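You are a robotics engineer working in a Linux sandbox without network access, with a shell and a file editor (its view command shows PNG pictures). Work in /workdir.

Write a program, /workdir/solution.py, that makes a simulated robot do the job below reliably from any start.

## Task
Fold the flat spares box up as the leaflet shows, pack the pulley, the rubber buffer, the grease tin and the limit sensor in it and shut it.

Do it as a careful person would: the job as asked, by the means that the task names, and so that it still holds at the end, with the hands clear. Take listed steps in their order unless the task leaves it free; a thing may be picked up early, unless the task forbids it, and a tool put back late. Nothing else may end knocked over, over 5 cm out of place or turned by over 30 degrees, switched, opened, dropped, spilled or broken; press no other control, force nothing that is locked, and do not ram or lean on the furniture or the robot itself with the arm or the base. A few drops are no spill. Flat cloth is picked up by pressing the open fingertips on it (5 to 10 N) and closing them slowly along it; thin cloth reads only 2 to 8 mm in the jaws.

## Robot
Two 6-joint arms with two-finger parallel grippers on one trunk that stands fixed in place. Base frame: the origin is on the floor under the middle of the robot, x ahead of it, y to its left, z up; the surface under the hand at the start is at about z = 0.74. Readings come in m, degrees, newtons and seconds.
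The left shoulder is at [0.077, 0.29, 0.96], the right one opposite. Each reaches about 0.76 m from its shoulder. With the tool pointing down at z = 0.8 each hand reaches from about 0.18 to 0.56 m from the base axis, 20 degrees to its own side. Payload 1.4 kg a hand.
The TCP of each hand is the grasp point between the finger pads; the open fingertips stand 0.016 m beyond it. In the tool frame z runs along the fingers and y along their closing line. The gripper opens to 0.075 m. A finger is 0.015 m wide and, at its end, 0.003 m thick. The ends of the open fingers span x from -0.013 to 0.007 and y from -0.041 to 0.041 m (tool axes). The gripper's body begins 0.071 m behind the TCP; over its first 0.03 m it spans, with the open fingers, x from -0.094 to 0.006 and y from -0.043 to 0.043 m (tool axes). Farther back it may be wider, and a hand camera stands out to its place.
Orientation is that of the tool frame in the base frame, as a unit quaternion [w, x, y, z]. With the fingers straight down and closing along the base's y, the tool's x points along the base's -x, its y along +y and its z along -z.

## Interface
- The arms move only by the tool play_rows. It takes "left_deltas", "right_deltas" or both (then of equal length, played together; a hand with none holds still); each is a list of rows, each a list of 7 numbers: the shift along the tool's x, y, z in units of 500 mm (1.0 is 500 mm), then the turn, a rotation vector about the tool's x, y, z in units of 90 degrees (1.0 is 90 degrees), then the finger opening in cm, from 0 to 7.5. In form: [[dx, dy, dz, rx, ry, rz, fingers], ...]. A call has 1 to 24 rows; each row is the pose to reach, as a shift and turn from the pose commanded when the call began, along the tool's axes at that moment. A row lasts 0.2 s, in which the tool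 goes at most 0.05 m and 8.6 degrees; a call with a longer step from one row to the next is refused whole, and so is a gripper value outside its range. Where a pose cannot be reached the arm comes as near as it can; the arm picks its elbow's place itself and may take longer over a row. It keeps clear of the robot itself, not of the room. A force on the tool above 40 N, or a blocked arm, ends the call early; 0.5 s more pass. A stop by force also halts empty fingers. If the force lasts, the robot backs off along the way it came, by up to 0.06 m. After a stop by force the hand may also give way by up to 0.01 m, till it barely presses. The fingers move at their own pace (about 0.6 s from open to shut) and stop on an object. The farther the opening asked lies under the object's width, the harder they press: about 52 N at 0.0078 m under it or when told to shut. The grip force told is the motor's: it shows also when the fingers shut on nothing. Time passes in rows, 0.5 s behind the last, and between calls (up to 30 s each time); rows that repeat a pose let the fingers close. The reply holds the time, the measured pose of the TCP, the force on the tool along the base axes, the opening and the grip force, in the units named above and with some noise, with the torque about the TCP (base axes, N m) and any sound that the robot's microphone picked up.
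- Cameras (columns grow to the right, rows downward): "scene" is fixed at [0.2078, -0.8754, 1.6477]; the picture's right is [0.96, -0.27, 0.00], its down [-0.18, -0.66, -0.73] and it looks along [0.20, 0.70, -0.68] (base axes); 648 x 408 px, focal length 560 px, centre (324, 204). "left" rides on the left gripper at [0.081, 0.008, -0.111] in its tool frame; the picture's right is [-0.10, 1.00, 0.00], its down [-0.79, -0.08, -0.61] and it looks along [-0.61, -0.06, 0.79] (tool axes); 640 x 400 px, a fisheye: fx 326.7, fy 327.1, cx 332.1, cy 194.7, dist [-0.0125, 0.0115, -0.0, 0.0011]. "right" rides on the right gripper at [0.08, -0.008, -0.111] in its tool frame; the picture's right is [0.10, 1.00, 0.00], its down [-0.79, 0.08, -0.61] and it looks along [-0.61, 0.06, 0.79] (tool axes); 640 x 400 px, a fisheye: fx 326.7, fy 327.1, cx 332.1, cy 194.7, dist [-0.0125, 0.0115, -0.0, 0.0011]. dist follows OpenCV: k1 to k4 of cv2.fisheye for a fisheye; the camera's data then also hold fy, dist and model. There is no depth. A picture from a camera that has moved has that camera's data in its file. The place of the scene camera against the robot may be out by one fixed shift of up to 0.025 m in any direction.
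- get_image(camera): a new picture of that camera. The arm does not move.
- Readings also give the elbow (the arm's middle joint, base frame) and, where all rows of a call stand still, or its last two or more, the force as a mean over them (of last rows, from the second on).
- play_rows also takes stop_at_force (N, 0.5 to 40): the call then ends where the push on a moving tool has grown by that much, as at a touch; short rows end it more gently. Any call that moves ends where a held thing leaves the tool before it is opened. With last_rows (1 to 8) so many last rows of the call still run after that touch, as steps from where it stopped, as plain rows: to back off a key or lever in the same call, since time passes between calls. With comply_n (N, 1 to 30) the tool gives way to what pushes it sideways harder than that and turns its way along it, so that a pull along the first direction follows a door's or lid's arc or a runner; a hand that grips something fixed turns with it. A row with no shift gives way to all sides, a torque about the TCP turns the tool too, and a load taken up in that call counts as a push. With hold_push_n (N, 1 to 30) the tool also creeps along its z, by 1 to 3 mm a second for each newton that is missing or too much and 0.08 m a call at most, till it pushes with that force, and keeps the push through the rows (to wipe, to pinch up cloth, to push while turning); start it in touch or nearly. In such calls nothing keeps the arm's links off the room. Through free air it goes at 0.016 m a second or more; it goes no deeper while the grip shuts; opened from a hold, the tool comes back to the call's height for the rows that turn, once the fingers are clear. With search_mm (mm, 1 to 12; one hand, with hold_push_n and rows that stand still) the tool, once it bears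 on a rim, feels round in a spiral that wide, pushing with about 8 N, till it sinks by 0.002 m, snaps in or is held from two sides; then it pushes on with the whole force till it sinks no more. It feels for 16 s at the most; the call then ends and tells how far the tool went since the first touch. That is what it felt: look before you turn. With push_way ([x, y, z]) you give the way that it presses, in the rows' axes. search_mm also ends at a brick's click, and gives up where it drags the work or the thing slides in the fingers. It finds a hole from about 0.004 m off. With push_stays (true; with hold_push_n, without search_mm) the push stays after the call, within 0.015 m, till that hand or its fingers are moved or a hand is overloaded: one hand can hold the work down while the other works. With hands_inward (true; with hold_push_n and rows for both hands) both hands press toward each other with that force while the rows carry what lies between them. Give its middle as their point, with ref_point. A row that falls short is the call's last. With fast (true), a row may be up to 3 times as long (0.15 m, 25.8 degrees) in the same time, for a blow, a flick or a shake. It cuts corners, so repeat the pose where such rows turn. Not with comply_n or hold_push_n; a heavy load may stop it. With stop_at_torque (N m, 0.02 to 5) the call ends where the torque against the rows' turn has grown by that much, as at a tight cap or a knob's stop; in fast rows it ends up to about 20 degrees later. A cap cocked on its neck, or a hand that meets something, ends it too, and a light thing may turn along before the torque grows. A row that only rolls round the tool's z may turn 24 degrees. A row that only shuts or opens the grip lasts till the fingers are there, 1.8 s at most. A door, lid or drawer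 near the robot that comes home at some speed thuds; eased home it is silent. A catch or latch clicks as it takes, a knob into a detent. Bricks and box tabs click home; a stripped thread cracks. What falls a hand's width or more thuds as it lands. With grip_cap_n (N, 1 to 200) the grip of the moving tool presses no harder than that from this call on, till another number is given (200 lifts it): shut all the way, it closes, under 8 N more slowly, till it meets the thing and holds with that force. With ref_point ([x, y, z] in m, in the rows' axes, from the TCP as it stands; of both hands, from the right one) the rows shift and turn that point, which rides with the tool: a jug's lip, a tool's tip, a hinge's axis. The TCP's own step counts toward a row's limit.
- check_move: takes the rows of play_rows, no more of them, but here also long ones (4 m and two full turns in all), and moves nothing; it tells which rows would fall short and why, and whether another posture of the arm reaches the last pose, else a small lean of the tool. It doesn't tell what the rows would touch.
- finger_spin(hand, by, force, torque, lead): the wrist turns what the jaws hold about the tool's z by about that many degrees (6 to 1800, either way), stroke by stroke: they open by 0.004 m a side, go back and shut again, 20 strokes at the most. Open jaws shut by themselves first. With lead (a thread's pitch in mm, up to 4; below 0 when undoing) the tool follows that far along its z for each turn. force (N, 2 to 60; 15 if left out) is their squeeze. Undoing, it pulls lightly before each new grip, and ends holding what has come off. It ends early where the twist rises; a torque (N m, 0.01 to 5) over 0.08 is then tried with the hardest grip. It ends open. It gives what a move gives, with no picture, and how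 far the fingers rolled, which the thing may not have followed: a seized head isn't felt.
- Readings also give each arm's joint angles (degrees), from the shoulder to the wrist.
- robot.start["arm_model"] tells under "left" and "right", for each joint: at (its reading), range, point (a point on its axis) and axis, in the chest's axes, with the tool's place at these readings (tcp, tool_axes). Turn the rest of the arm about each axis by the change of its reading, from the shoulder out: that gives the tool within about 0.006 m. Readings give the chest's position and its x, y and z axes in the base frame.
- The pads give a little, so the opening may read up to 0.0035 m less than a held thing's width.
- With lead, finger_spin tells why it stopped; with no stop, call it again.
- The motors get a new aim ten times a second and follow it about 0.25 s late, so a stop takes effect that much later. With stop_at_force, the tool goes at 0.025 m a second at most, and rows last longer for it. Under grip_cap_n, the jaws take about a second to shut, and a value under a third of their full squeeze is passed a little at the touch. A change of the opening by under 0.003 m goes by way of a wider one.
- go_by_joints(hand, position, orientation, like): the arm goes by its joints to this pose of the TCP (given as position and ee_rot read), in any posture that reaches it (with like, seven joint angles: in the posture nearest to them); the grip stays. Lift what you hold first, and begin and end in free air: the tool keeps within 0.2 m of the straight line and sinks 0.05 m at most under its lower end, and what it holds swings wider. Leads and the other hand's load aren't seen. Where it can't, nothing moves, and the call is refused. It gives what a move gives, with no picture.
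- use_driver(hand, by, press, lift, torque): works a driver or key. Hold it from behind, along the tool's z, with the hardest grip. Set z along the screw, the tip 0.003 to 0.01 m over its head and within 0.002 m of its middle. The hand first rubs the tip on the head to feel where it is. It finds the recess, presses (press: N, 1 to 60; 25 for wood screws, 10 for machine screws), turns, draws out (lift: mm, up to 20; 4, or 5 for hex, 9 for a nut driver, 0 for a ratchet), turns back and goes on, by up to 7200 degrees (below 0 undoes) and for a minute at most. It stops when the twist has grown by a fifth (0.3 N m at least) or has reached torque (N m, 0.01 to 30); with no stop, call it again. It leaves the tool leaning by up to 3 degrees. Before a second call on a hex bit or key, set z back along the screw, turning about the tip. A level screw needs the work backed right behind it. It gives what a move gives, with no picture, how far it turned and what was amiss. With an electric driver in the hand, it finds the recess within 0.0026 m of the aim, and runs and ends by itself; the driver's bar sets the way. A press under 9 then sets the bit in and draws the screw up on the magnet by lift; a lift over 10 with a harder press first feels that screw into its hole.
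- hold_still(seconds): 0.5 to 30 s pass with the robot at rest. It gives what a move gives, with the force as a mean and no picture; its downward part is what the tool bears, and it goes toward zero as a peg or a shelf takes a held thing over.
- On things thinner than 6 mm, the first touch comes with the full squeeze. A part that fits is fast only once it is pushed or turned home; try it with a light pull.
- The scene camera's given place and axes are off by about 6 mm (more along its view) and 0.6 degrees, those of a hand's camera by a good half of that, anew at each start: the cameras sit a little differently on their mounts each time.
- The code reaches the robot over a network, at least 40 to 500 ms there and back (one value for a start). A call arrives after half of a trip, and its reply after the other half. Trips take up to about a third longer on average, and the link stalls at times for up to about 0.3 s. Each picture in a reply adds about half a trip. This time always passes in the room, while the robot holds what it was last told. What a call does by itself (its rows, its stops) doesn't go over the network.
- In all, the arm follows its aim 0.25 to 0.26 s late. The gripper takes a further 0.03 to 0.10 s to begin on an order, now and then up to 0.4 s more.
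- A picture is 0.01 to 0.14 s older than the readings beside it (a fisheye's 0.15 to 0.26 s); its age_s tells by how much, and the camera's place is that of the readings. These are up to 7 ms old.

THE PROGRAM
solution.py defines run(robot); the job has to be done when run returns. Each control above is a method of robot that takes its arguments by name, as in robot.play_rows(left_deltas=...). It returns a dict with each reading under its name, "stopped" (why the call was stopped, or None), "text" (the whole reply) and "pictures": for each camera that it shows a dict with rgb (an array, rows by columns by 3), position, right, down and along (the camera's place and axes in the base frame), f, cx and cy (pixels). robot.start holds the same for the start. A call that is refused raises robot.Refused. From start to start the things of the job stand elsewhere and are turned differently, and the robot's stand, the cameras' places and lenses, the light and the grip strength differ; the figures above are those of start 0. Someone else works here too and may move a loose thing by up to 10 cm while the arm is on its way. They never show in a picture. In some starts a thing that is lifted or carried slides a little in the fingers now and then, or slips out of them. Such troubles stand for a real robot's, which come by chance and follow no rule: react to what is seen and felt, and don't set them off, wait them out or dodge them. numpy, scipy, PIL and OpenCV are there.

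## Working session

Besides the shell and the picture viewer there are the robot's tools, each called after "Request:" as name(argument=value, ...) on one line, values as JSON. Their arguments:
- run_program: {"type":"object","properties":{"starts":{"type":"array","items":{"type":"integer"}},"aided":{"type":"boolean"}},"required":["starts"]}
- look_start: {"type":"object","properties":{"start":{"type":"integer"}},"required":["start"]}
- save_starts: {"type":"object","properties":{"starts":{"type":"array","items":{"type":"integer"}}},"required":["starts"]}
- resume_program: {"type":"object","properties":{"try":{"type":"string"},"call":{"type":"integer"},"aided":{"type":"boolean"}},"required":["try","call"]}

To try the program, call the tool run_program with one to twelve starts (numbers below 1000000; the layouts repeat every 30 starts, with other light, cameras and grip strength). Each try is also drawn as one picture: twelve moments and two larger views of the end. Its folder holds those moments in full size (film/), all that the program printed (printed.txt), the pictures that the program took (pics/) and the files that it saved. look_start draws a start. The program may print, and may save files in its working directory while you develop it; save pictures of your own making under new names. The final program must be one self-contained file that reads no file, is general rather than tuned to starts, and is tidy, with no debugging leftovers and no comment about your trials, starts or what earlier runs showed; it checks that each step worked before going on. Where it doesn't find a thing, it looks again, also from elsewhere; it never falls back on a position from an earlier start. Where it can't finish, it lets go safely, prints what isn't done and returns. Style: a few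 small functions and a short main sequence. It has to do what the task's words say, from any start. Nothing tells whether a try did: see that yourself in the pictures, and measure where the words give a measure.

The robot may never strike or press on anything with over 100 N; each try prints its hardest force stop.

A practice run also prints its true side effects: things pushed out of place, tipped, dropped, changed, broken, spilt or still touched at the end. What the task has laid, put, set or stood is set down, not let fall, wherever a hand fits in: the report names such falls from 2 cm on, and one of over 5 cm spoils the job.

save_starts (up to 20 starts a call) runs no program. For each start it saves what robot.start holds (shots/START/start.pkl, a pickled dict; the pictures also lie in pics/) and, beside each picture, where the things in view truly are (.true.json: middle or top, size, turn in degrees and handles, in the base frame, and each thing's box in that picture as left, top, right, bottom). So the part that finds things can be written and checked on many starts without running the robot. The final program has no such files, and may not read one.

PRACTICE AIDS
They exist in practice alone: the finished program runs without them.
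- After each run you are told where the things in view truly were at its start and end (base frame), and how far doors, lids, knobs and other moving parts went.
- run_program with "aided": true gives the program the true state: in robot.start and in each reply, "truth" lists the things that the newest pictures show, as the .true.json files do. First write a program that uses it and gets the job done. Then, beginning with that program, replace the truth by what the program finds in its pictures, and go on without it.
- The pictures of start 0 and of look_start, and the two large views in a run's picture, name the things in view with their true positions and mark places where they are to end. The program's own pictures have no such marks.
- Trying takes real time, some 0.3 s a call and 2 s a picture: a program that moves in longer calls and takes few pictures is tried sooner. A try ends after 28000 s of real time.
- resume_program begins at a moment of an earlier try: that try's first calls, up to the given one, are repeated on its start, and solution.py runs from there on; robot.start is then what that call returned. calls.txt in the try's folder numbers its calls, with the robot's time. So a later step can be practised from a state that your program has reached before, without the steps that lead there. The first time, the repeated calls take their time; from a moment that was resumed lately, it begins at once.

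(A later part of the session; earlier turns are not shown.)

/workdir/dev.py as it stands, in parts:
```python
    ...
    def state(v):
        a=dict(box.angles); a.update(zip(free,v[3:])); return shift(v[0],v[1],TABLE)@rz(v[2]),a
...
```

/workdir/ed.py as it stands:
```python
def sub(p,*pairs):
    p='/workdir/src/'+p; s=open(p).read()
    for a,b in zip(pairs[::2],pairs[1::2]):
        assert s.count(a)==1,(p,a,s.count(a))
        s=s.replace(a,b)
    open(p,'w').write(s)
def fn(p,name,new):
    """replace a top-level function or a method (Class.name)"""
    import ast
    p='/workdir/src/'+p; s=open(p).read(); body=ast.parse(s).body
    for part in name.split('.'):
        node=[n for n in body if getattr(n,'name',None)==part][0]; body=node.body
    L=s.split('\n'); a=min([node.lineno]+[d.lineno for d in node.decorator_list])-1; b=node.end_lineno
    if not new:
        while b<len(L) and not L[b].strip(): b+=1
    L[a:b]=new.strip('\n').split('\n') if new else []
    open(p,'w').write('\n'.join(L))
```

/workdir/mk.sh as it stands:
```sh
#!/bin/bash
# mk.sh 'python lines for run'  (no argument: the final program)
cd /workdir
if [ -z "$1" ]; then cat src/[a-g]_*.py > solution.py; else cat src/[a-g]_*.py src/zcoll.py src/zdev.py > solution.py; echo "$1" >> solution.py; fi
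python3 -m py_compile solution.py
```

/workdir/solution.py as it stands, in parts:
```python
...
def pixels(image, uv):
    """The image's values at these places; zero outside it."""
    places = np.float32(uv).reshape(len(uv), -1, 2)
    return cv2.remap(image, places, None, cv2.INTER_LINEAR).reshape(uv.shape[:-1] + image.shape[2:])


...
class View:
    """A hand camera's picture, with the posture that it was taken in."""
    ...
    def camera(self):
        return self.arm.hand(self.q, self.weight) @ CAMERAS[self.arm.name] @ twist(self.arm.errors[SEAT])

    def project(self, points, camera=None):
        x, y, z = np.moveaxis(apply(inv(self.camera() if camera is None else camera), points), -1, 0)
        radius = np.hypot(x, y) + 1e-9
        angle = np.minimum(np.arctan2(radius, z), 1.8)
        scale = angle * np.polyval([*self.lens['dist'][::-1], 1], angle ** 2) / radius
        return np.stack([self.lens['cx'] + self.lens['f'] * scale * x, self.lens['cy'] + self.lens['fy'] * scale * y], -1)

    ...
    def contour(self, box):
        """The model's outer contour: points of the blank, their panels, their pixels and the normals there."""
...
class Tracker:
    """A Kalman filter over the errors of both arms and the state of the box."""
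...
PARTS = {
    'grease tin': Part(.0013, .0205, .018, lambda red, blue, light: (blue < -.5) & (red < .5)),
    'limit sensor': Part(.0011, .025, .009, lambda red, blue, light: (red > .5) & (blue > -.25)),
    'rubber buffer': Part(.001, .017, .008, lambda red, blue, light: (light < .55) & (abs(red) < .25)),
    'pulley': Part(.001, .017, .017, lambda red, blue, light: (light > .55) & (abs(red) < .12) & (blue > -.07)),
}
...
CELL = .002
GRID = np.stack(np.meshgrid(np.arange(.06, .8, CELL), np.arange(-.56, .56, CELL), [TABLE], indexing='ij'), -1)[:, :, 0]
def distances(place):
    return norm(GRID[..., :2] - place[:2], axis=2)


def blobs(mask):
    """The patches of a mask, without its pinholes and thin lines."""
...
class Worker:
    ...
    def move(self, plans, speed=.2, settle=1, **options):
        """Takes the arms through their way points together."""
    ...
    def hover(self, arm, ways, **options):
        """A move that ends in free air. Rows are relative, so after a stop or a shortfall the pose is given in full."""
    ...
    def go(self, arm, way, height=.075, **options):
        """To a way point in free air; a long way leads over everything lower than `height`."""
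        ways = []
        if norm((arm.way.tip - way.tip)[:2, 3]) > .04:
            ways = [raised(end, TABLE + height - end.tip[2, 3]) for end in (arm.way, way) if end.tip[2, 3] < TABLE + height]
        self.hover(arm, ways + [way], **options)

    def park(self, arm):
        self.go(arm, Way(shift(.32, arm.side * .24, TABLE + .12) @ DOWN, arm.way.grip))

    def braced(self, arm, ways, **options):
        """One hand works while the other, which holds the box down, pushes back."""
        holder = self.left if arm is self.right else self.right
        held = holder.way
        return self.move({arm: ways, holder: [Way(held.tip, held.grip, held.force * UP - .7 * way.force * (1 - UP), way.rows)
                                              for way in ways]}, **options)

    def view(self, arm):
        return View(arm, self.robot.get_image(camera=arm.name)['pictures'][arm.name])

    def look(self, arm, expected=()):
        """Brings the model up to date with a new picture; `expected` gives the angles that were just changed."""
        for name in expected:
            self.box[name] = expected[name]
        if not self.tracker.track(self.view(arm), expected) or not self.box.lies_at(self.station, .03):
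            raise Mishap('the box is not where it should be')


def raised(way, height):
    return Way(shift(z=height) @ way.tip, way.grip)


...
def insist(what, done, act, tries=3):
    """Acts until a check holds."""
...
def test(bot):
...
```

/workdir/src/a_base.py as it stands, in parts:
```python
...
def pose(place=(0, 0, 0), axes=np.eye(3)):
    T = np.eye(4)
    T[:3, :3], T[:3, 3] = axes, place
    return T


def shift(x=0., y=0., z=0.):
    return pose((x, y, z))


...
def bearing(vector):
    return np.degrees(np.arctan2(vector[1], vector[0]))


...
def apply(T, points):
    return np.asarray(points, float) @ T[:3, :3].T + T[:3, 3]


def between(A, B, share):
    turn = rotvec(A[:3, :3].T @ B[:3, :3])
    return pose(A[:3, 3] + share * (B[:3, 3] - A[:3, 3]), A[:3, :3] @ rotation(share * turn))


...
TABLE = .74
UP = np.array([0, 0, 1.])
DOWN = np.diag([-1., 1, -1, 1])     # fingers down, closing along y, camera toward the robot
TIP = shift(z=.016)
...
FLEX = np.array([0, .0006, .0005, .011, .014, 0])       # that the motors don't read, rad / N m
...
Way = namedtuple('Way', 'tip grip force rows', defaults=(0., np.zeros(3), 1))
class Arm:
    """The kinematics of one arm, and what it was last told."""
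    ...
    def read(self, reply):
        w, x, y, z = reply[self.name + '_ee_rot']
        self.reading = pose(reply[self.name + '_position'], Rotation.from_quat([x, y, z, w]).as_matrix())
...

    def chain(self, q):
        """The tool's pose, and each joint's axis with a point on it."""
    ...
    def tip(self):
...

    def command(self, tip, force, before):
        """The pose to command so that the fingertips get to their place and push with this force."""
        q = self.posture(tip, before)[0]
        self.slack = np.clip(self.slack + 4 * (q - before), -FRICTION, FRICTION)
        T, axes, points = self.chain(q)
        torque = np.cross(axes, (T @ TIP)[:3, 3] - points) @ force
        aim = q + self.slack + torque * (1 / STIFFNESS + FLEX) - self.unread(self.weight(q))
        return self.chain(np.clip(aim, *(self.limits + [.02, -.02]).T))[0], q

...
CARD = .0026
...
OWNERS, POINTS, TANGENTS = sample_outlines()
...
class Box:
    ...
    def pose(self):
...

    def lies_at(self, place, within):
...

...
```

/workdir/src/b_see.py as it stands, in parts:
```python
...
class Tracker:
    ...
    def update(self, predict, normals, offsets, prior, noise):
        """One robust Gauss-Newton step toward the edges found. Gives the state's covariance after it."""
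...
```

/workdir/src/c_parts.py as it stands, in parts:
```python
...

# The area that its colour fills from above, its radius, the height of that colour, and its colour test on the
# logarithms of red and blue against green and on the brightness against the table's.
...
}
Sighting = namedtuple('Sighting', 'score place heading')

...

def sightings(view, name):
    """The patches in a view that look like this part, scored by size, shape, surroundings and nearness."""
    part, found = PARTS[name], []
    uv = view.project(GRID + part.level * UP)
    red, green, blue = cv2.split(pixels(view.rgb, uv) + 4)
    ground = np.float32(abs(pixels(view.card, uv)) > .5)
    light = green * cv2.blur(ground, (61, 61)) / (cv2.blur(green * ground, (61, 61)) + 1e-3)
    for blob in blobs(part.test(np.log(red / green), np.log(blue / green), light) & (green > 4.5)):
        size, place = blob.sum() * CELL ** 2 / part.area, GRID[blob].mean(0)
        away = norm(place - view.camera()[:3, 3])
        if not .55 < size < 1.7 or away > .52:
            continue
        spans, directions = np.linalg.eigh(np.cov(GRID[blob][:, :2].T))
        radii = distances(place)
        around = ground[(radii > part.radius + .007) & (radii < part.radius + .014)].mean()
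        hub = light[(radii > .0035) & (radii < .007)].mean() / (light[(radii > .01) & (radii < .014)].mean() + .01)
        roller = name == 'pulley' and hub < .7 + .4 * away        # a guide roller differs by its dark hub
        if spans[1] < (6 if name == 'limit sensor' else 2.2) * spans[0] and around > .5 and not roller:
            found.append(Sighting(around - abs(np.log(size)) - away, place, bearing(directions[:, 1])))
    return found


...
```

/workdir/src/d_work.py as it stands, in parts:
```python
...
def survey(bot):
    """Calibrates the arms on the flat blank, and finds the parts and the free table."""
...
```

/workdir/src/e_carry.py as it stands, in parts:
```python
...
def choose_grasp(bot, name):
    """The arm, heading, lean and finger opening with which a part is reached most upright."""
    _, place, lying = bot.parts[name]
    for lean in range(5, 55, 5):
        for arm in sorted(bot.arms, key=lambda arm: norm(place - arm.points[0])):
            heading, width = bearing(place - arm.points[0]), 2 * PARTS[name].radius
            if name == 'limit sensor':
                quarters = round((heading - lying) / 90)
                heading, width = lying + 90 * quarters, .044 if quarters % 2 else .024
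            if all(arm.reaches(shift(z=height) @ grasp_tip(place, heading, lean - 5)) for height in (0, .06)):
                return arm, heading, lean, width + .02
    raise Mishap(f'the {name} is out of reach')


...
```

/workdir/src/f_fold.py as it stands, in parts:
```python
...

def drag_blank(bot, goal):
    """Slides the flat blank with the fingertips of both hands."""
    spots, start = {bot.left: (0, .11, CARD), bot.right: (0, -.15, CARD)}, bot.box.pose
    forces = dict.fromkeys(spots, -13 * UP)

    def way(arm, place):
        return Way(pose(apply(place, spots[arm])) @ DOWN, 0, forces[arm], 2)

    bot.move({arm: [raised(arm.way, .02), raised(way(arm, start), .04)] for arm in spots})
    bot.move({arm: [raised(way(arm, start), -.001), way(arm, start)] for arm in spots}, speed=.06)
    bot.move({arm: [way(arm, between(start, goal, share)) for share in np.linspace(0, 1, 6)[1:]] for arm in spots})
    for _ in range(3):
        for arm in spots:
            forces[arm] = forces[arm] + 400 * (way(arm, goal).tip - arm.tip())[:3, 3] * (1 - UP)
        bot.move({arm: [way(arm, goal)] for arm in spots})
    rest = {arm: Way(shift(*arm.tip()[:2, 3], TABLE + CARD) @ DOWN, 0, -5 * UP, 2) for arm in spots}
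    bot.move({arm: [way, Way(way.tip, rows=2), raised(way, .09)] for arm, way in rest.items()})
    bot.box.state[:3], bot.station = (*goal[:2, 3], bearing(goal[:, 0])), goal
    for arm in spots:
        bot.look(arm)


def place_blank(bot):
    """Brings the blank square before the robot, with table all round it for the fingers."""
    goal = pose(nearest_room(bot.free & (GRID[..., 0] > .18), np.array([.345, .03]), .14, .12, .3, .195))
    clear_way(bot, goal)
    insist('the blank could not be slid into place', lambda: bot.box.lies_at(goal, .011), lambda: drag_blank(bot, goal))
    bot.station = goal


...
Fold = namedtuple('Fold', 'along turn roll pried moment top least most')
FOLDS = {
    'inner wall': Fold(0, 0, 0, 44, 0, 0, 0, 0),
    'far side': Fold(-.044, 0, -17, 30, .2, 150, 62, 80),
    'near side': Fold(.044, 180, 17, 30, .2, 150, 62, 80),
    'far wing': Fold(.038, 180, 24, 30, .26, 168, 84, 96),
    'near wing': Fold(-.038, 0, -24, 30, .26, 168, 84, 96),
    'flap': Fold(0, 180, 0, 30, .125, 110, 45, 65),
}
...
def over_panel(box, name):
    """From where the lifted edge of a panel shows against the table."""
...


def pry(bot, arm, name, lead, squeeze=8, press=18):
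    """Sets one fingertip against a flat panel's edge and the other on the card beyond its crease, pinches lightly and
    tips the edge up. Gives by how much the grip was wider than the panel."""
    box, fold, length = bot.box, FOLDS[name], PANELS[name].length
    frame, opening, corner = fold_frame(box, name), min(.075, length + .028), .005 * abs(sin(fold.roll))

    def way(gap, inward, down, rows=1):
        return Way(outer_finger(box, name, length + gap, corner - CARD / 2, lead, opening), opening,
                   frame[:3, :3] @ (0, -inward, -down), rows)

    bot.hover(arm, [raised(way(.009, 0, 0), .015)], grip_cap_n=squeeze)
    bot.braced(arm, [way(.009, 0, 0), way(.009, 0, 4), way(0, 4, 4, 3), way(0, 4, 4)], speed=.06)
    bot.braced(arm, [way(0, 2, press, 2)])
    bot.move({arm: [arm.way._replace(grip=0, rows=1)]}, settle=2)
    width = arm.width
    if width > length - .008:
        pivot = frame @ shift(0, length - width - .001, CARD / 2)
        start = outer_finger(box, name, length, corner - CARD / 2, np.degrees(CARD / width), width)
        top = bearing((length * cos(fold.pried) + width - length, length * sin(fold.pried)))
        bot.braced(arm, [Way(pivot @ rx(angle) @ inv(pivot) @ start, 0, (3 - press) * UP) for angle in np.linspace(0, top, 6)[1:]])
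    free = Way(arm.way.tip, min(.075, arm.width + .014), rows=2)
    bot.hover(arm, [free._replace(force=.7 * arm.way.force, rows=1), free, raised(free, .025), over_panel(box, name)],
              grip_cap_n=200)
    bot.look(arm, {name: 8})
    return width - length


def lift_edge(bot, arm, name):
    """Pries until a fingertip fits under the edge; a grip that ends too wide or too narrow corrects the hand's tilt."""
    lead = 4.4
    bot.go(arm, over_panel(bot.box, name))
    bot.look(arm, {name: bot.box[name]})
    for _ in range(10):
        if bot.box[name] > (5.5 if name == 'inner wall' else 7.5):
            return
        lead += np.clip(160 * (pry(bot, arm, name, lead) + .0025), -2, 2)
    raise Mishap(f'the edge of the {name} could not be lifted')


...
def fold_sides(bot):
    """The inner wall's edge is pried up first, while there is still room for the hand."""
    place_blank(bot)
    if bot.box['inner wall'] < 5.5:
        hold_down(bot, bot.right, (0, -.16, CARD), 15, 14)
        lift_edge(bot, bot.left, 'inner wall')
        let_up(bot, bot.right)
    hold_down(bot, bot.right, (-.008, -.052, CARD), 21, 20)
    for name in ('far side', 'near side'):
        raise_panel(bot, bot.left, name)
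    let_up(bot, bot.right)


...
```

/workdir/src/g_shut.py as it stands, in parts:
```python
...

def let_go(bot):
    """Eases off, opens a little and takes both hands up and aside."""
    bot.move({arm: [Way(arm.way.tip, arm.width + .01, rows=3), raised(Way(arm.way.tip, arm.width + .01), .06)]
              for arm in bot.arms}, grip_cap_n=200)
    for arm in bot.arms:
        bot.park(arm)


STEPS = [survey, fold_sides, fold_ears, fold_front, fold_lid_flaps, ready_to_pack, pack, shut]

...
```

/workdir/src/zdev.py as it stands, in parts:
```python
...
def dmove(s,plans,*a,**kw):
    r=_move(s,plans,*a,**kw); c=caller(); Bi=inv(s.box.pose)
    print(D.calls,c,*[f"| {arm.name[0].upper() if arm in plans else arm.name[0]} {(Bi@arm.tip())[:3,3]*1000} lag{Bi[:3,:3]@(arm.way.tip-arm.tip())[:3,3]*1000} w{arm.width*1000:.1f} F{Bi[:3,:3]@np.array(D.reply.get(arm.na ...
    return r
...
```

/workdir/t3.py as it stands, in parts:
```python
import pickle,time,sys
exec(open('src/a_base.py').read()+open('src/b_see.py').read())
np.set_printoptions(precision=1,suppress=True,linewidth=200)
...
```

View /workdir/v/a.png

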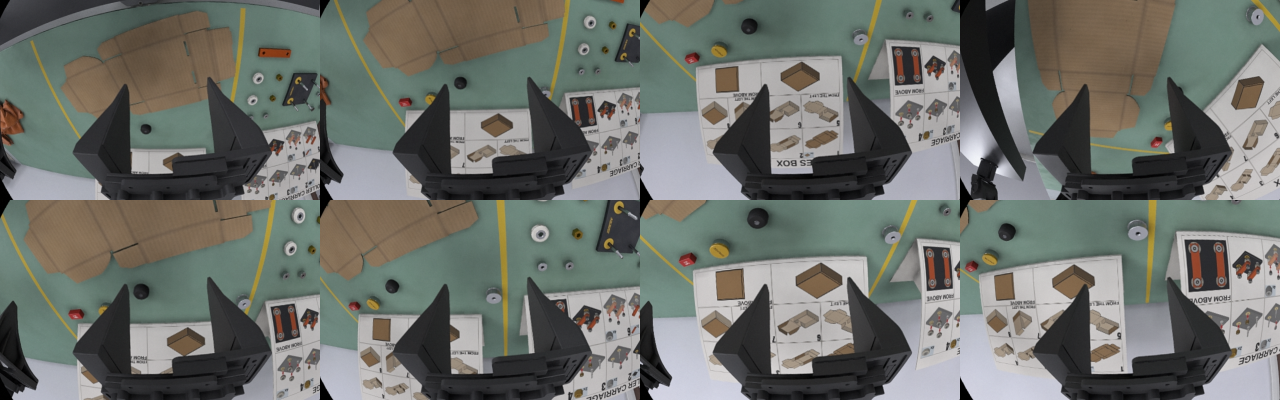

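```bash
cd /workdir && python3 - <<'E'
from ed import *
fn('f_fold.py','drag_blank','''
def drag_blank(bot, goal):
    """Slides the flat blank with the fingertips of both hands."""
    spots, start = {bot.left: (0, .11, CARD), bot.right: (0, -.15, CARD)}, bot.box.pose
    pulls = {arm: apply(goal, spot) - apply(start, spot) for arm, spot in spots.items()}
    pulls = {arm: 11 * pull / max(norm(pull), .012) for arm, pull in pulls.items()}

    def way(arm, share, pulling=True):
        pull = pulls[arm] * pulling * min(1, 17 / (norm(pulls[arm]) + 1e-6))
        return Way(pose(apply(between(start, goal, share), spots[arm])) @ DOWN, 0, pull - (14 + .45 * pull[0]) * UP, 2)

    bot.move({arm: [raised(arm.way, .02), raised(way(arm, 0), .04)] for arm in spots})
    bot.move({arm: [raised(way(arm, 0), -.001), way(arm, 0, False)] for arm in spots}, speed=.06)
    bot.move({arm: [way(arm, share) for share in np.linspace(0, 1, 6)] for arm in spots})
    for _ in range(2):
        for arm in spots:
            pulls[arm] += 200 * arm.lag() * (1 - UP)
        bot.move({arm: [way(arm, 1)] for arm in spots})
    rest = {arm: Way(pose(-arm.lag() * (1 - UP)) @ arm.way.tip, 0, -7 * UP, 2) for arm in spots}
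    bot.move({arm: [way, Way(way.tip, rows=2), raised(way, .09)] for arm, way in rest.items()})
    bot.box.state[:3], bot.station = (*goal[:2, 3], bearing(goal[:, 0])), goal
    for arm in spots:
        bot.look(arm)
''')
sub('f_fold.py',"np.array([.345, .03])","np.array([.352, .03])","bot.box.lies_at(goal, .011)","bot.box.lies_at(goal, .016)",
"def pry(bot, arm, name, lead, squeeze=8, press=18):","def pry(bot, arm, name, lead):","grip_cap_n=squeeze","grip_cap_n=11",
"""    bot.hover(arm, [raised(way(.009, 0, 0), .015)], grip_cap_n=11)
    bot.braced(arm, [way(.009, 0, 0), way(.009, 0, 4), way(0, 4, 4, 3), way(0, 4, 4)], speed=.06)
    bot.braced(arm, [way(0, 2, press, 2)])
""","""    bot.hover(arm, [raised(way(.009, 0, 0), .015)], grip_cap_n=11)
    bot.braced(arm, [raised(way(.008, 0, 0), .001), way(0, 3, 1, 3), way(0, 3, 2), way(0, 2, 17, 2)], speed=.06)
""","(3 - press) * UP","-14 * UP",
"Fold(0, 0, 0, 44,","Fold(0, 0, 0, 54,","-17, 30,","-17, 37,"," 17, 30,"," 17, 37,"," 24, 30,"," 24, 39,","-24, 30,","-24, 39,","180, 0, 30,","180, 0, 39,")
fn('f_fold.py','lift_edge','''
def lift_edge(bot, arm, name):
    """Pries until a fingertip fits under the edge."""
    bot.go(arm, over_panel(bot.box, name))
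    bot.look(arm, {name: bot.box[name]})
    leads = iter((5.5, 6.3, 5.5, 4.7, 7))
    insist(f'the edge of the {name} could not be lifted', lambda: bot.box[name] > (5 if name == 'inner wall' else 7.5),
           lambda: pry(bot, arm, name, next(leads)), 5)
''')
sub('f_fold.py',"bot.box['inner wall'] < 5.5","bot.box['inner wall'] < 5")
sub('a_base.py','''    def command(self''','''    def lag(self):
        """How far the fingertips trail their way point, with the flex under the force that they exert."""
        T, axes, points = self.chain(self.q)
        levers = np.cross(axes, (T @ TIP)[:3, 3] - points)
        return (self.way.tip - self.tip())[:3, 3] + (FLEX * (levers @ self.way.force)) @ levers

    def command(self''')
fn('g_shut.py','let_go','''
def let_go(bot):
    """Eases off, opens a little and takes both hands up and aside."""
    bot.move({arm: [Way(arm.way.tip, arm.way.grip, rows=3)] for arm in bot.arms})
    free = {arm: Way(shift(z=.004) @ arm.way.tip, min(.075, arm.width + .008), rows=2) for arm in bot.arms}
    bot.move({arm: [way, raised(way, .06)] for arm, way in free.items()}, grip_cap_n=200)
    for arm in bot.arms:
        bot.park(arm)
''')
sub('zdev.py',"lag{Bi[:3,:3]@(arm.way.tip-arm.tip())[:3,3]*1000}","lag{Bi[:3,:3]@arm.lag()*1000}")
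E
./mk.sh 'def run(robot): D.fix=True; dev(robot)'
cat > off.py <<'E'
import pickle,glob,os,cv2,numpy as np,importlib,sys
import solution as S
from solution import *
def recs(path):
    out=[]
    if os.path.exists(path):
        with open(path,'rb') as f:
            while True:
                try: out.append(pickle.load(f))
                except EOFError: break
    return out
def setup(d):
    p=d+'/start.pkl'
    if not os.path.exists(p): p=sorted(glob.glob('/workdir/runs/*_'+d.split('_')[-1]+'/start.pkl'))[-1]
    st=pickle.load(open(p,'rb')); t=Tracker(); arms={n:Arm(n,st,t.state[s]) for n,s in Tracker.ARMS.items()}
    return t,arms
def picfiles(d):
    return [f for f in sorted(glob.glob(d+'/pics/*.png'),key=lambda f:int(os.path.basename(f).split('_')[0])) if '/000_' not in f]
def mkview(arms,r,f):
    a=arms[r['arm']]; a.q=r['q']; a.width=r['width']
    return View(a,dict(r['lens'],rgb=cv2.imread(f)[...,::-1]))
def load(d):
    t,arms=setup(d); V=recs(d+'/views.pkl'); F=picfiles(d)
    for r,f in zip(V,F): r['file']=f; assert r['arm'] in f
    return t,arms,V
def draw(view,box,scale=1):
    im=np.uint8(np.clip(255*(view.rgb[...,::-1]/255)**.75,0,255)).copy()
    for u in view.project(box.place(POINTS)):
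        if abs(u).max()<2000: cv2.circle(im,tuple(np.int32(u*4)),2,(255,120,0),-1,cv2.LINE_AA,2)
    for u in view.contour(box)[2]: cv2.circle(im,tuple(np.int32(u*4)),4,(0,0,255),-1,cv2.LINE_AA,2)
    return cv2.resize(im,None,fx=scale,fy=scale,interpolation=cv2.INTER_AREA)
def sheet(ims,cols):
    while len(ims)%cols: ims.append(ims[0]*0)
    cv2.imwrite('/workdir/v/a.png',np.vstack([np.hstack(ims[i:i+cols]) for i in range(0,len(ims),cols)]))
E
cat > t5.py <<'E'
from off import *
d='runs/058_start10'; t,arms,V=load(d); t.state[:]=V[-1]['state']
for r in V:
    v=mkview(arms,r,r['file']); tr=r['truth'].get('pulley')
    if not tr or r['arm']!='left': continue
    part=PARTS['pulley']; uv=v.project(GRID+part.level*UP)
    red, green, blue = cv2.split(pixels(v.rgb, uv) + 4)
    ground = np.float32(abs(pixels(v.card, uv)) > .5)
    light = green * cv2.blur(ground, (61, 61)) / (cv2.blur(green * ground, (61, 61)) + 1e-3)
    for blob in blobs(part.test(np.log(red / green), np.log(blue / green), light) & (green > 4.5)):
        size, place = blob.sum() * CELL ** 2 / part.area, GRID[blob].mean(0)
        if norm(place[:2]-tr['centre'][:2])<.04:
            radii=distances(place); away=norm(place - v.camera()[:3, 3])
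            print(r['call'],round(size,2),round(away,2),np.linalg.eigh(np.cov(GRID[blob][:, :2].T))[0]*1e6,'around',ground[(radii > part.radius + .007) & (radii < part.radius + .014)].mean().round(2),'hub',(light[(radii > .0035) & (radii < .007)].mean() / light[(radii > .01) & (radii < .014)].mean()).round(2))
E
python3 t5.py
```

```text
5 0.63 0.49 [31 84] around 0.29 hub 1.21
8 1.4 0.39 [69 183] around 0.69 hub 1.05
11 1.43 0.36 [72 186] around 0.67 hub 1.0
14 1.47 0.41 [72 199] around 0.38 hub 1.19
17 1.36 0.37 [71 178] around 0.66 hub 0.92
20 1.43 0.34 [73 186] around 0.73 hub 1.17
23 1.4 0.29 [76 168] around 0.7 hub 0.96
```

```bash
cd /workdir && cat > t5.py <<'E'
from off import *
import collections
LV={'grease tin':(.012,.018),'limit sensor':(0,.017),'rubber buffer':(0,.014),'pulley':(0,.018)}
rows=[]; crops=[]
for d in sorted(glob.glob('runs/057_start0')+glob.glob('runs/058_*')):
    t,arms,V=load(d); t.state[:]=pickle.load(open(d+'/survey.pkl','rb'))['state'] if os.path.exists(d+'/survey.pkl') else V[-1]['state']
    T={}
    for r in V[:16]: T.update({k:v for k,v in r['truth'].items() if k not in T})
    for r in V:
        if r['tag'] not in ('look_around','<listcomp>') or r['call']>25: continue
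        v=mkview(arms,r,r['file']); cam=v.camera()[:3,3]
        for name,part in PARTS.items():
            z0,z1=LV[name]; uv=v.project(GRID+(z0+z1)/2*UP)
            red, green, blue = cv2.split(pixels(v.rgb, uv) + 4)
            ground = np.float32(abs(pixels(v.card, uv)) > .5)
            light = green * cv2.blur(ground, (61, 61)) / (cv2.blur(green * ground, (61, 61)) + 1e-3)
            for blob in blobs(part.test(np.log(red / green), np.log(blue / green), light) & (green > 4.5)):
                place=GRID[blob].mean(0); ray=place-cam; away=norm(ray); slant=ray[:2]/-ray[2]; u=slant/norm(slant)
                if blob.sum()>1500 or away>.55: continue
                p=GRID[blob][:,:2]; al=4*(p@u).std()-.9*(z1-z0)*norm(slant); ac=4*(p@[u[1],-u[0]]).std()
                if not(.018<ac<.06 and .015<al<.06): continue
                radii=distances(place); rr=distances(place+np.r_[slant*(z1-z0)/2,0]); R=part.radius+.5*(z1-z0)*norm(slant)
                err=place[:2]-T[name]['centre'][:2] if name in T else np.ones(2)
                good=norm(err)<.03
                rows.append((name,good,al*1000,ac*1000,away*100,ground[(radii>R+.006)&(radii<R+.013)].mean()*100,100*light[(rr>.0035)&(rr<.007)].mean()/light[(rr>.01)&(rr<.014)].mean(),100*light[(rr>.01)&(rr<.014)].mean(),100*np.log(blue/green)[blob].mean(),100*np.log(red/green)[blob].mean()))
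pickle.dump(rows,open('/tmp/rows.pkl','wb'))
np.set_printoptions(formatter={'float':lambda v:f'{v:.0f}'},linewidth=200)
for name in PARTS:
    for good in (True,False):
        A=np.array([r[2:] for r in rows if r[0]==name and r[1]==good and r[5]>40])
        if len(A): print(name,good,len(A),*[f'{k}{np.percentile(A[:,i],[0,10,50,90,100])}' for i,k in enumerate('al ac away around hub light b r'.split())])
E
python3 t5.py
```

```text
grease tin True 44 al[28 38 40 41 41] ac[20 31 40 41 42] away[32 37 44 51 55] around[58 62 100 100 100] hub[91 93 95 99 117] light[92 105 112 117 123] b[-103 -97 -90 -84 -77] r[17 18 20 21 22]
grease tin False 2 al[15 15 16 16 16] ac[20 20 22 23 23] away[47 48 49 50 51] around[53 53 53 54 54] hub[106 107 111 116 117] light[81 81 83 85 85] b[-71 -71 -71 -71 -71] r[18 18 18 18 18]
limit sensor True 49 al[16 18 26 35 44] ac[23 28 43 45 46] away[30 35 46 53 55] around[45 64 88 100 100] hub[90 129 155 177 181] light[44 48 52 59 64] b[-11 -10 -8 -4 -3] r[81 88 96 103 112]
rubber buffer True 48 al[23 32 34 37 39] ac[33 34 34 35 36] away[28 34 42 53 54] around[64 87 100 100 100] hub[102 107 117 135 145] light[31 32 34 35 45] b[-5 -1 0 1 3] r[-7 -6 -4 -3 -2]
rubber buffer False 10 al[16 16 17 38 52] ac[27 28 46 49 51] away[37 45 54 55 55] around[44 54 72 82 84] hub[90 90 102 119 173] light[33 41 53 65 67] b[-5 -4 2 3 4] r[-7 -7 -5 -0 2]
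pulley True 39 al[17 24 38 41 46] ac[24 34 36 37 38] away[30 34 44 52 55] around[43 73 100 100 100] hub[83 85 89 104 123] light[86 99 118 130 146] b[-4 -1 -0 2 3] r[-5 -5 -4 -3 -2]
pulley False 29 al[17 24 25 27 28] ac[19 32 33 34 34] away[30 37 43 50 53] around[41 66 100 100 100] hub[58 61 67 82 128] light[59 120 129 136 138] b[-3 -3 -3 -2 3] r[-2 -1 -1 -1 -0]/workdir/t5.py:25: RuntimeWarning: invalid value encountered in scalar divide
  rows.append((name,good,al*1000,ac*1000,away*100,ground[(radii>R+.006)&(radii<R+.013)].mean()*100,100*light[(rr>.0035)&(rr<.007)].mean()/light[(rr>.01)&(rr<.014)].mean(),100*light[(rr>.01)&(rr<.014)].mean(),100*np.log(blue/green)[blob].mean(),100*np.log(red/green)[blob].mean()))
```

```bash
cd /workdir && python3 - <<'E'
from ed import *
s=open('src/c_parts.py').read()
a=s.index("# The area that"); b=s.index("Sighting =")
s=s[:a]+'''# Length and width of its coloured part, the heights between which that lies, and its colour test on the logarithms
# of red and blue against green and on the brightness against the table's.
Part = namedtuple('Part', 'length width foot top test')
PARTS = {
    'grease tin': Part(.041, .04, .012, .018, lambda red, blue, light: (blue < -.5) & (red < .5)),
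    'limit sensor': Part(.045, .023, 0, .017, lambda red, blue, light: (red > .5) & (blue > -.25)),
    'rubber buffer': Part(.035, .033, 0, .014, lambda red, blue, light: (light < .55) & (abs(red) < .25)),
    'pulley': Part(.038, .035, 0, .018, lambda red, blue, light: (light > .55) & (abs(red) < .12) & (blue > -.07)),
}
'''+s[b:]
open('src/c_parts.py','w').write(s)
fn('c_parts.py','sightings','''
def footprint(cells, smear):
    """Width, length and heading of the thing that covers these cells when its height smears it along a vector."""
    cells, way = cells - cells.mean(0), smear / (norm(smear) + 1e-9)
    cells = cells - np.outer(cells @ way, way) * min(.9, .9 * norm(smear) / (4 * (cells @ way).std()))
    spans, directions = np.linalg.eigh(np.cov(cells.T))
    return *(4 * np.sqrt(spans)), bearing(directions[:, 1])


def ring(image, place, inner, outer):
    radii = distances(place)
    return image[(radii > inner) & (radii < outer)].mean()


def sightings(view, name):
    """The patches in a view that look like this part, scored by size, surroundings and nearness."""
    part, found, eye = PARTS[name], [], view.camera()[:3, 3]
    uv = view.project(GRID + (part.foot + part.top) / 2 * UP)
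    red, green, blue = cv2.split(pixels(view.rgb, uv) + 4)
    ground = np.float32(abs(pixels(view.card, uv)) > .5)
    light = green * cv2.blur(ground, (61, 61)) / (cv2.blur(green * ground, (61, 61)) + 1e-3)
    for blob in blobs(part.test(np.log(red / green), np.log(blue / green), light) & (green > 4.5)):
        place = GRID[blob].mean(0)
        smear = (place - eye)[:2] / (eye[2] - TABLE) * (part.top - part.foot)
        width, length, heading = footprint(GRID[blob][:, :2], smear)
        misfit = max(abs(np.log([width / part.width, length / part.length])))
        if misfit > .25 or norm(place - eye) > .52:
            continue
        radius, top = (part.length + norm(smear)) / 2, place[:2] + smear / 2
        around = ring(ground, place, radius + .006, radius + .013)
        dark_hub = ring(light, top, .0035, .007) < .78 * ring(light, top, .01, .014)
        if around > .5 and not (name == 'pulley' and dark_hub):     # that would be a guide roller
            found.append(Sighting(around - 2 * misfit - norm(place - eye), place, heading))
    return found
''')
sub('e_carry.py',"2 * PARTS[name].radius","PARTS[name].width")
E
./mk.sh 'def run(robot): D.fix=True; dev(robot)'
cat > t5.py <<'E'
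from off import *
res={n:[] for n in PARTS}
for d in sorted(sum([glob.glob(f'runs/{a}') for a in sys.argv[1:]],[])):
    t,arms,V=load(d); t.state[:]=pickle.load(open(d+'/survey.pkl','rb'))['state'] if os.path.exists(d+'/survey.pkl') else V[-1]['state']
    T={}
    for r in V[:16]: T.update({k:v for k,v in r['truth'].items() if k not in T})
    g=t.box.state[:2]-T['flat spares box']['centre'][:2]; line=d[5:]
    for name in PARTS:
        S=[(s,r['call']) for r in V[:8] for s in sightings(mkview(arms,r,r['file']),name)]
        if name not in T: continue
        E=[s.place[:2]-T[name]['centre'][:2]-g for s,c in S]
        good=[(s,e) for (s,c),e in zip(S,E) if norm(e)<.03]; bad=[(round(float(s.score),2),c,s.place[:2].round(2).tolist()) for (s,c),e in zip(S,E) if norm(e)>=.03]
        b=max(good,key=lambda x:x[0].score) if good else None
        line+=f" | {name.split()[-1]} {len(good)}"+(f" {b[0].score:.2f} {b[1]*1000}" if b else '')+(f" h{(b[0].heading-T[name]['yaw']+90)%180-90:.0f}" if b and 'sens' in name else '')+(f' BAD{bad}' if bad else '')
    print(line)
E
python3 t5.py 057_start0 '058_*'
```

```text
057_start0 | tin 7 0.56 [-1 5] | sensor 3 0.41 [1 4] h-12 | buffer 6 0.54 [1 2] | pulley 5 0.52 [-0 3]
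058_start10 | tin 3 0.54 [1 1] | sensor 2 0.34 [3 4] h3 | buffer 5 0.60 [0 2] | pulley 2 0.40 [0 2]
058_start17 | tin 5 0.58 [-3 -8] | sensor 5 0.49 [-4 -8] h1 | buffer 4 0.62 [-3 -4] | pulley 4 0.58 [5 -9]
058_start18 | tin 3 0.60 [3 -2] | sensor 5 0.38 [-0 -4] h16 | buffer 7 0.62 [1 -1] | pulley 1 0.50 [2 0]
058_start26 | tin 2 0.57 [-0 -3] | sensor 5 0.45 [2 -6] h-15 | buffer 5 0.62 [-1 -3] | pulley 4 0.57 [7 -3]
058_start6 | tin 3 0.56 [-2 -9] | sensor 4 0.52 [2 -7] h5 | buffer 2 0.41 [10 -6] | pulley 3 0.57 [-2 -4]
058_start7 | tin 5 0.60 [1 0] | sensor 3 0.32 [6 1] h-5 | buffer 5 0.66 [2 -1] | pulley 4 0.52 [1 -0]
```

Request:
run_program(starts=[26,17,6,10], aided=true)

```text
start 26: the program ran to its end; ended at 418 s after 200 calls; force stops 1, the hardest at 50 N; side effects: none; picture: runs/059_start26/film.png
truly, at the start (base frame, m): flat spares box middle [0.351, 0.028, 0.741], turned 170.0 degrees; pulley middle [0.55, 0.185, 0.749], turned 179.0 degrees; flat spares box inside top [0.351, 0.027, 0.743], turned 170.0 degrees; rubber buffer middle [0.567, -0.119, 0.749], turned -114.0 degrees; grease tin middle [0.558, 0.03, 0.749], turned -34.0 degrees; limit sensor middle [0.595, 0.126, 0.748], turned 98.0 degrees; flat spares box back wall middle [0.333, -0.07, 0.741], turned to -0.0 degrees (shut 90.0, open 0.0); flat spares box lid middle [0.316, -0.164, 0.741], turned to 0.0 degrees (shut 90.0, open 0.0); flat spares box right lid wing middle [0.232, -0.152, 0.741], turned to 0.0 degrees (shut 90.0, open 0.0); flat spares box right back ear middle [0.24, -0.053, 0.741], turned to 0.0 degrees (shut 90.0, open 0.0); flat spares box left lid wing middle [0.399, -0.182, 0.741], turned to 0.0 degrees (shut 90.0, open 0.0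); flat spares box left back ear middle [0.427, -0.086, 0.741], turned to 0.0 degrees (shut 90.0, open 0.0); flat spares box inner wall middle [0.378, 0.18, 0.741], turned to 0.0 degrees (shut 90.0, open 0.0); flat spares box wall top middle [0.373, 0.154, 0.741], turned to -0.0 degrees (shut 90.0, open 0.0); flat spares box right front ear middle [0.276, 0.146, 0.741], turned to -0.0 degrees (shut 90.0, open 0.0); flat spares box lid flap middle [0.3, -0.253, 0.741], turned to 0.0 degrees (shut 90.0, open 0.0)
truly, at the end (base frame, m): flat spares box middle [0.361, -0.018, 0.741], turned 178.0 degrees; pulley middle [0.55, 0.185, 0.749], turned 179.0 degrees; flat spares box inside top [0.361, -0.019, 0.743], turned 178.0 degrees; rubber buffer middle [0.567, -0.119, 0.749], turned -114.0 degrees; grease tin middle [0.558, 0.03, 0.749], turned -34.0 degrees; limit sensor middle [0.595, 0.126, 0.748], turned 98.0 degrees; flat spares box lid middle [0.356, -0.213, 0.741], turned to 0.0 degrees (shut 90.0, open 0.0); flat spares box right lid wing middle [0.271, -0.214, 0.742], turned to 0.1 degrees (shut 90.0, open 0.0); flat spares box lid flap middle [0.353, -0.303, 0.742], turned to 0.2 degrees (shut 90.0, open 0.0); flat spares box right back ear middle [0.305, -0.104, 0.768], turned to 56.8 degrees (shut 90.0, open 0.0); flat spares box left lid wing middle [0.44, -0.218, 0.742], turned to 0.2 degrees (shut 90.0, open 0.0); flat spares box back wall middle [0.358, -0.118, 0.741], turned to -0.0 degrees (shut 90.0, open 0.0); flat spares box inner wall middle [0.364, 0.082, 0.804], turned to 60.7 degrees (shut 90.0, open 0.0); flat spares box wall top middle [0.364, 0.091, 0.781], turned to 6.5 degrees (shut 90.0, open 0.0); flat spares box left back ear middle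 [0.409, -0.099, 0.769], turned to 74.4 degrees (shut 90.0, open 0.0); white guide roller middle [0.375, 0.39, 0.746], turned -90.0 degrees
truly, parts that move: flat spares box back wall turns from 90 (shut) to 0 (open) degrees: -0 at the start, -0.1 to 3 on the way, -0 at the end; flat spares box lid turns from 90 (shut) to 0 (open) degrees: 0 at the start, -0.4 to 2.7 on the way, 0 at the end; flat spares box right lid wing turns from 90 (shut) to 0 (open) degrees: 0 at the start, 0 to 0.2 on the way, 0.1 at the end; flat spares box right back ear turns from 90 (shut) to 0 (open) degrees: 0 at the start, -19.2 to 136.3 on the way, 56.8 at the end; flat spares box left lid wing turns from 90 (shut) to 0 (open) degrees: 0 at the start, 0 to 0.2 on the way, 0.2 at the end; flat spares box left back ear turns from 90 (shut) to 0 (open) degrees: 0 at the start, -16 to 144.4 on the way, 74.4 at the end; flat spares box inner wall turns from 90 (shut) to 0 (open) degrees: 0 at the start, -0.1 to 109.6 on the way, 60.7 at the end; flat spares box wall top turns from 90 (shut) to 0 (open) degrees: -0 at the start, -0.5 to 15.5 on the way, 6.5 at the end

start 17: the program ran to its end; ended at 363 s after 178 calls; force stops 0; side effects: none; picture: runs/059_start17/film.png
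truly, at the start (base frame, m): flat spares box middle [0.336, 0.01, 0.741], turned 165.0 degrees; pulley middle [0.525, 0.163, 0.749], turned 140.0 degrees; flat spares box inside top [0.336, 0.008, 0.743], turned 165.0 degrees; rubber buffer middle [0.537, 0.037, 0.749], turned 161.0 degrees; grease tin middle [0.576, -0.073, 0.749], turned -169.0 degrees; limit sensor middle [0.563, -0.137, 0.748], turned 100.0 degrees; flat spares box left lid wing middle [0.365, -0.204, 0.741], turned to 0.0 degrees (shut 90.0, open 0.0); flat spares box right front ear middle [0.272, 0.134, 0.741], turned to -0.0 degrees (shut 90.0, open 0.0); flat spares box front wall middle [0.363, 0.107, 0.741], turned to -0.0 degrees (shut 90.0, open 0.0); flat spares box wall top middle [0.37, 0.133, 0.741], turned to -0.0 degrees (shut 90.0, open 0.0); flat spares box lid middle [0.284, -0.178, 0.741], turned to 0.0 degrees (shut 90.0, open 0.0); flat spares box inner wall middle [0.377, 0.158, 0.741], turned to 0.0 degrees (shut 90.0, open 0.0); flat spares box left back ear middle [0.401, -0.111, 0.741], turned to 0.0 degrees (shut 90.0, open 0.0); flat spares box right side middle [0.245, 0.035, 0.741], turned to -0.0 degrees (shut 90.0, open 0.0); flat spares box back wall middle [0.31, -0.087, 0.741], turned to -0.0 degrees (shut 90.0, open 0.0); flat spares box lid flap middle [0.26, -0.265, 0.741], turned to 0.0 degrees (shut 90.0, open 0.0)
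truly, at the end (base frame, m): flat spares box middle [0.364, 0.005, 0.741], turned 179.0 degrees; pulley middle [0.525, 0.163, 0.749], turned 140.0 degrees; flat spares box inside top [0.364, 0.003, 0.743], turned 179.0 degrees; rubber buffer middle [0.537, 0.037, 0.749], turned 161.0 degrees; limit sensor middle [0.563, -0.137, 0.748], turned 100.0 degrees; flat spares box lid middle [0.36, -0.19, 0.741], turned to -0.0 degrees (shut 90.0, open 0.0); flat spares box lid flap middle [0.358, -0.28, 0.742], turned to 0.5 degrees (shut 90.0, open 0.0); white guide roller middle [0.375, 0.29, 0.746], turned -90.0 degrees; flat spares box right lid wing middle [0.275, -0.191, 0.742], turned to 0.2 degrees (shut 90.0, open 0.0); orange bridge bar middle [0.3, 0.33, 0.744], turned 0.0 degrees; flat spares box wall top middle [0.367, 0.112, 0.782], turned to 15.1 degrees (shut 90.0, open 0.0); flat spares box inner wall middle [0.366, 0.095, 0.799], turned to 75.1 degrees (shut 90.0, open 0.0); flat spares box left lid wing middle [0.445, -0.195, 0.742], turned to 0.2 degrees (shut 90.0, open 0.0); brass spacer middle [0.375, 0.365, 0.746], turned -90.0 degrees; flat spares box right back ear middle [0.307, -0.083, 0.768], turned to 51.9 degrees (shut 90.0, open 0.0); white guide roller middle [0.45, 0.29, 0.746], turned -90.0 degrees
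truly, parts that move: flat spares box left lid wing turns from 90 (shut) to 0 (open) degrees: 0 at the start, 0 to 0.3 on the way, 0.2 at the end; flat spares box right front ear turns from 90 (shut) to 0 (open) degrees: -0 at the start, -22.5 to 135 on the way, 79.6 at the end; flat spares box front wall turns from 90 (shut) to 0 (open) degrees: -0 at the start, -0.2 to 93.5 on the way, 52 at the end; flat spares box wall top turns from 90 (shut) to 0 (open) degrees: -0 at the start, -0 to 35.2 on the way, 15.1 at the end; flat spares box lid turns from 90 (shut) to 0 (open) degrees: 0 at the start, -0.5 to 2.3 on the way, -0 at the end; flat spares box inner wall turns from 90 (shut) to 0 (open) degrees: 0 at the start, -0.2 to 134 on the way, 75.1 at the end; flat spares box left back ear turns from 90 (shut) to 0 (open) degrees: 0 at the start, -11.7 to 148.9 on the way, 76.2 at the end; flat spares box right side turns from 90 (shut) to 0 (open) degrees: -0 at the start, -0 to 145.2 on the way, 79.8 at the end

start 6: the program ran to its end; ended at 370 s after 175 calls; force stops 0; side effects: none; picture: runs/059_start6/film.png
truly, at the start (base frame, m): flat spares box middle [0.37, 0.004, 0.741], turned 153.0 degrees; pulley middle [0.521, -0.093, 0.749], turned 123.0 degrees; flat spares box inside top [0.37, 0.003, 0.743], turned 153.0 degrees; rubber buffer middle [0.598, 0.277, 0.749], turned 1.0 degrees; grease tin middle [0.638, -0.035, 0.749], turned 61.0 degrees; limit sensor middle [0.584, 0.101, 0.748], turned 61.0 degrees; flat spares box back wall middle [0.325, -0.085, 0.741], turned to -0.0 degrees (shut 90.0, open 0.0); flat spares box lid middle [0.282, -0.17, 0.741], turned to -0.0 degrees (shut 90.0, open 0.0); flat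 spares box left lid wing middle [0.357, -0.211, 0.741], turned to 0.0 degrees (shut 90.0, open 0.0); flat spares box left back ear middle [0.41, -0.128, 0.741], turned to 0.0 degrees (shut 90.0, open 0.0); flat spares box right lid wing middle [0.205, -0.135, 0.741], turned to 0.0 degrees (shut 90.0, open 0.0); flat spares box right back ear middle [0.241, -0.042, 0.741], turned to 0.0 degrees (shut 90.0, open 0.0); flat spares box lid flap middle [0.242, -0.251, 0.741], turned to 0.0 degrees (shut 90.0, open 0.0); flat spares box left side middle [0.455, -0.039, 0.741], turned to -0.0 degrees (shut 90.0, open 0.0); flat spares box right front ear middle [0.331, 0.138, 0.741], turned to -0.0 degrees (shut 90.0, open 0.0); flat spares box right side middle [0.285, 0.047, 0.741], turned to -0.0 degrees (shut 90.0, open 0.0)
truly, at the end (base frame, m): flat spares box middle [0.332, 0.115, 0.742], turned 178.0 degrees; pulley middle [0.539, -0.091, 0.749], turned 126.0 degrees; flat spares box inside top [0.332, 0.113, 0.743], turned 178.0 degrees; rubber buffer middle [0.598, 0.277, 0.749], turned 1.0 degrees; grease tin middle [0.638, -0.035, 0.749], turned 61.0 degrees; limit sensor middle [0.584, 0.101, 0.748], turned 61.0 degrees; flat spares box inner wall middle [0.335, 0.237, 0.784], turned to 61.1 degrees (shut 90.0, open 0.0); flat spares box wall top middle [0.335, 0.239, 0.759], turned to 20.3 degrees (shut 90.0, open 0.0); flat spares box right front ear middle [0.285, 0.199, 0.77], turned to 71.5 degrees (shut 90.0, open 0.0); flat spares box front wall middle [0.334, 0.214, 0.749], turned to 18.5 degrees (shut 90.0, open 0.0); flat spares box left front ear middle [0.382, 0.196, 0.769], turned to 72.8 degrees (shut 90.0, open 0.0); flat spares box lid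 flap middle [0.324, -0.17, 0.742], turned to 1.4 degrees (shut 90.0, open 0.0); flat spares box right side middle [0.256, 0.117, 0.765], turned to 79.2 degrees (shut 90.0, open 0.0); orange bridge bar middle [0.35, 0.38, 0.744], turned 0.0 degrees; white guide roller middle [0.425, 0.34, 0.746], turned -90.0 degrees; flat spares box left side middle [0.407, 0.113, 0.765], turned to 80.4 degrees (shut 90.0, open 0.0)
truly, parts that move: flat spares box back wall turns from 90 (shut) to 0 (open) degrees: -0 at the start, -2.7 to 0.4 on the way, -0.2 at the end; flat spares box lid turns from 90 (shut) to 0 (open) degrees: -0 at the start, -1.9 to 0.1 on the way, -1.9 at the end; flat spares box left lid wing turns from 90 (shut) to 0 (open) degrees: 0 at the start, 0 to 0.4 on the way, 0.3 at the end; flat spares box left back ear turns from 90 (shut) to 0 (open) degrees: 0 at the start, -10.8 to 144.5 on the way, 74.4 at the end; flat spares box right lid wing turns from 90 (shut) to 0 (open) degrees: 0 at the start, 0 to 0.3 on the way, 0.3 at the end; flat spares box right back ear turns from 90 (shut) to 0 (open) degrees: 0 at the start, -9.8 to 135.3 on the way, 49.3 at the end; flat spares box lid flap turns from 90 (shut) to 0 (open) degrees: 0 at the start, 0 to 1.4 on the way, 1.4 at the end; flat spares box left side turns from 90 (shut) to 0 (open) degrees: -0 at the start, -0 to 139.8 on the way, 80.4 at the end

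start 10: the program ran to its end; ended at 65 s after 39 calls; force stops 2, the hardest at 40 N; side effects: none; picture: runs/059_start10/film.png
truly, at the start (base frame, m): flat spares box middle [0.342, 0.135, 0.741], turned -168.0 degrees; pulley middle [0.595, 0.299, 0.749], turned -13.0 degrees; flat spares box inside top [0.342, 0.133, 0.743], turned -168.0 degrees; rubber buffer middle [0.538, 0.063, 0.749], turned 164.0 degrees; grease tin middle [0.586, -0.035, 0.749], turned -167.0 degrees; limit sensor middle [0.593, -0.138, 0.748], turned -88.0 degrees; orange t-shirt middle [0.46, -0.608, 0.766], its own corners (two of the hem, then the upper outer ends) [[0.405, -0.631, 0.746], [0.43, -0.584, 0.742], [0.469, -0.642, 0.741], [0.458, -0.462, 0.747]], the middle of its top edge [0.499, -0.57, 0.742], 20% lying open; flat spares box front wall middle [0.32, 0.233, 0.741], turned to -0.0 degrees (shut 90.0, open 0.0); flat spares box wall top middle [0.314, 0.259, 0.741], turned to -0.0 degrees (shut 90.0, open 0.0); flat spares box inner wall middle [0.309, 0.285, 0.741], turned to 0.0 degrees (shut 90.0, open 0.0); flat spares box left front ear middle [0.413, 0.255, 0.741], turned to -0.0 degrees (shut 90.0, open 0.0); flat spares box right front ear middle [0.227, 0.214, 0.741], turned to -0.0 degrees (shut 90.0, open 0.0); flat spares box left side middle [0.435, 0.155, 0.741], turned to -0.0 degrees (shut 90.0, open 0.0); flat spares box right side middle [0.249, 0.114, 0.741], turned to -0.0 degrees (shut 90.0, open 0.0); white guide roller middle [0.375, 0.39, 0.746], turned -90.0 degrees; flat spares box back wall middle [0.363, 0.037, 0.741], turned to -0.0 degrees (shut 90.0, open 0.0)
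truly, at the end (base frame, m): flat spares box middle [0.34, 0.113, 0.742], turned -168.0 degrees; pulley middle [0.595, 0.299, 0.749], turned -13.0 degrees; flat spares box inside top [0.34, 0.111, 0.743], turned -168.0 degrees; rubber buffer middle [0.538, 0.063, 0.749], turned 164.0 degrees; grease tin middle [0.586, -0.035, 0.749], turned -167.0 degrees; limit sensor middle [0.593, -0.138, 0.748], turned -88.0 degrees; flat spares box wall top middle [0.314, 0.237, 0.742], turned to 0.3 degrees (shut 90.0, open 0.0); flat spares box inner wall middle [0.308, 0.263, 0.742], turned to -0.0 degrees (shut 90.0, open 0.0); flat spares box front wall middle [0.319, 0.211, 0.741], turned to 0.0 degrees (shut 90.0, open 0.0); flat spares box right front ear middle [0.226, 0.194, 0.742], turned to 0.2 degrees (shut 90.0, open 0.0); flat spares box left front ear middle [0.412, 0.233, 0.742], turned to 0.1 degrees (shut 90.0, open 0.0); flat spares box lid flap middle [0.398, -0.167, 0.742], turned to 0.7 degrees (shut 90.0, open 0.0); flat spares box right lid wing middle [0.297, -0.098, 0.742], turned to 0.5 degrees (shut 90.0, open 0.0); white guide roller middle [0.375, 0.39, 0.746], turned -90.0 degrees; flat spares box right side middle [0.246, 0.094, 0.742], turned to 0.1 degrees (shut 90.0, open 0.0); flat spares box left side middle [0.433, 0.132, 0.742], turned to 0.1 degrees (shut 90.0, open 0.0)
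truly, parts that move: flat spares box front wall turns from 90 (shut) to 0 (open) degrees: -0 at the start, -0 to -0 on the way, 0 at the end; flat spares box wall top turns from 90 (shut) to 0 (open) degrees: -0 at the start, -0 to 0.3 on the way, 0.3 at the end; flat spares box inner wall turns from 90 (shut) to 0 (open) degrees: 0 at the start, 0 to 0 on the way, -0 at the end; flat spares box left front ear turns from 90 (shut) to 0 (open) degrees: -0 at the start, -0 to 0.1 on the way, 0.1 at the end; flat spares box right front ear turns from 90 (shut) to 0 (open) degrees: -0 at the start, -0 to 0.2 on the way, 0.2 at the end; flat spares box left side turns from 90 (shut) to 0 (open) degrees: -0 at the start, -0 to 0.1 on the way, 0.1 at the end; flat spares box right side turns from 90 (shut) to 0 (open) degrees: -0 at the start, -0 to 0.1 on the way, 0.1 at the end; flat spares box back wall turns from 90 (shut) to 0 (open) degrees: -0 at the start, -0.1 to -0 on the way, -0 at the end
```

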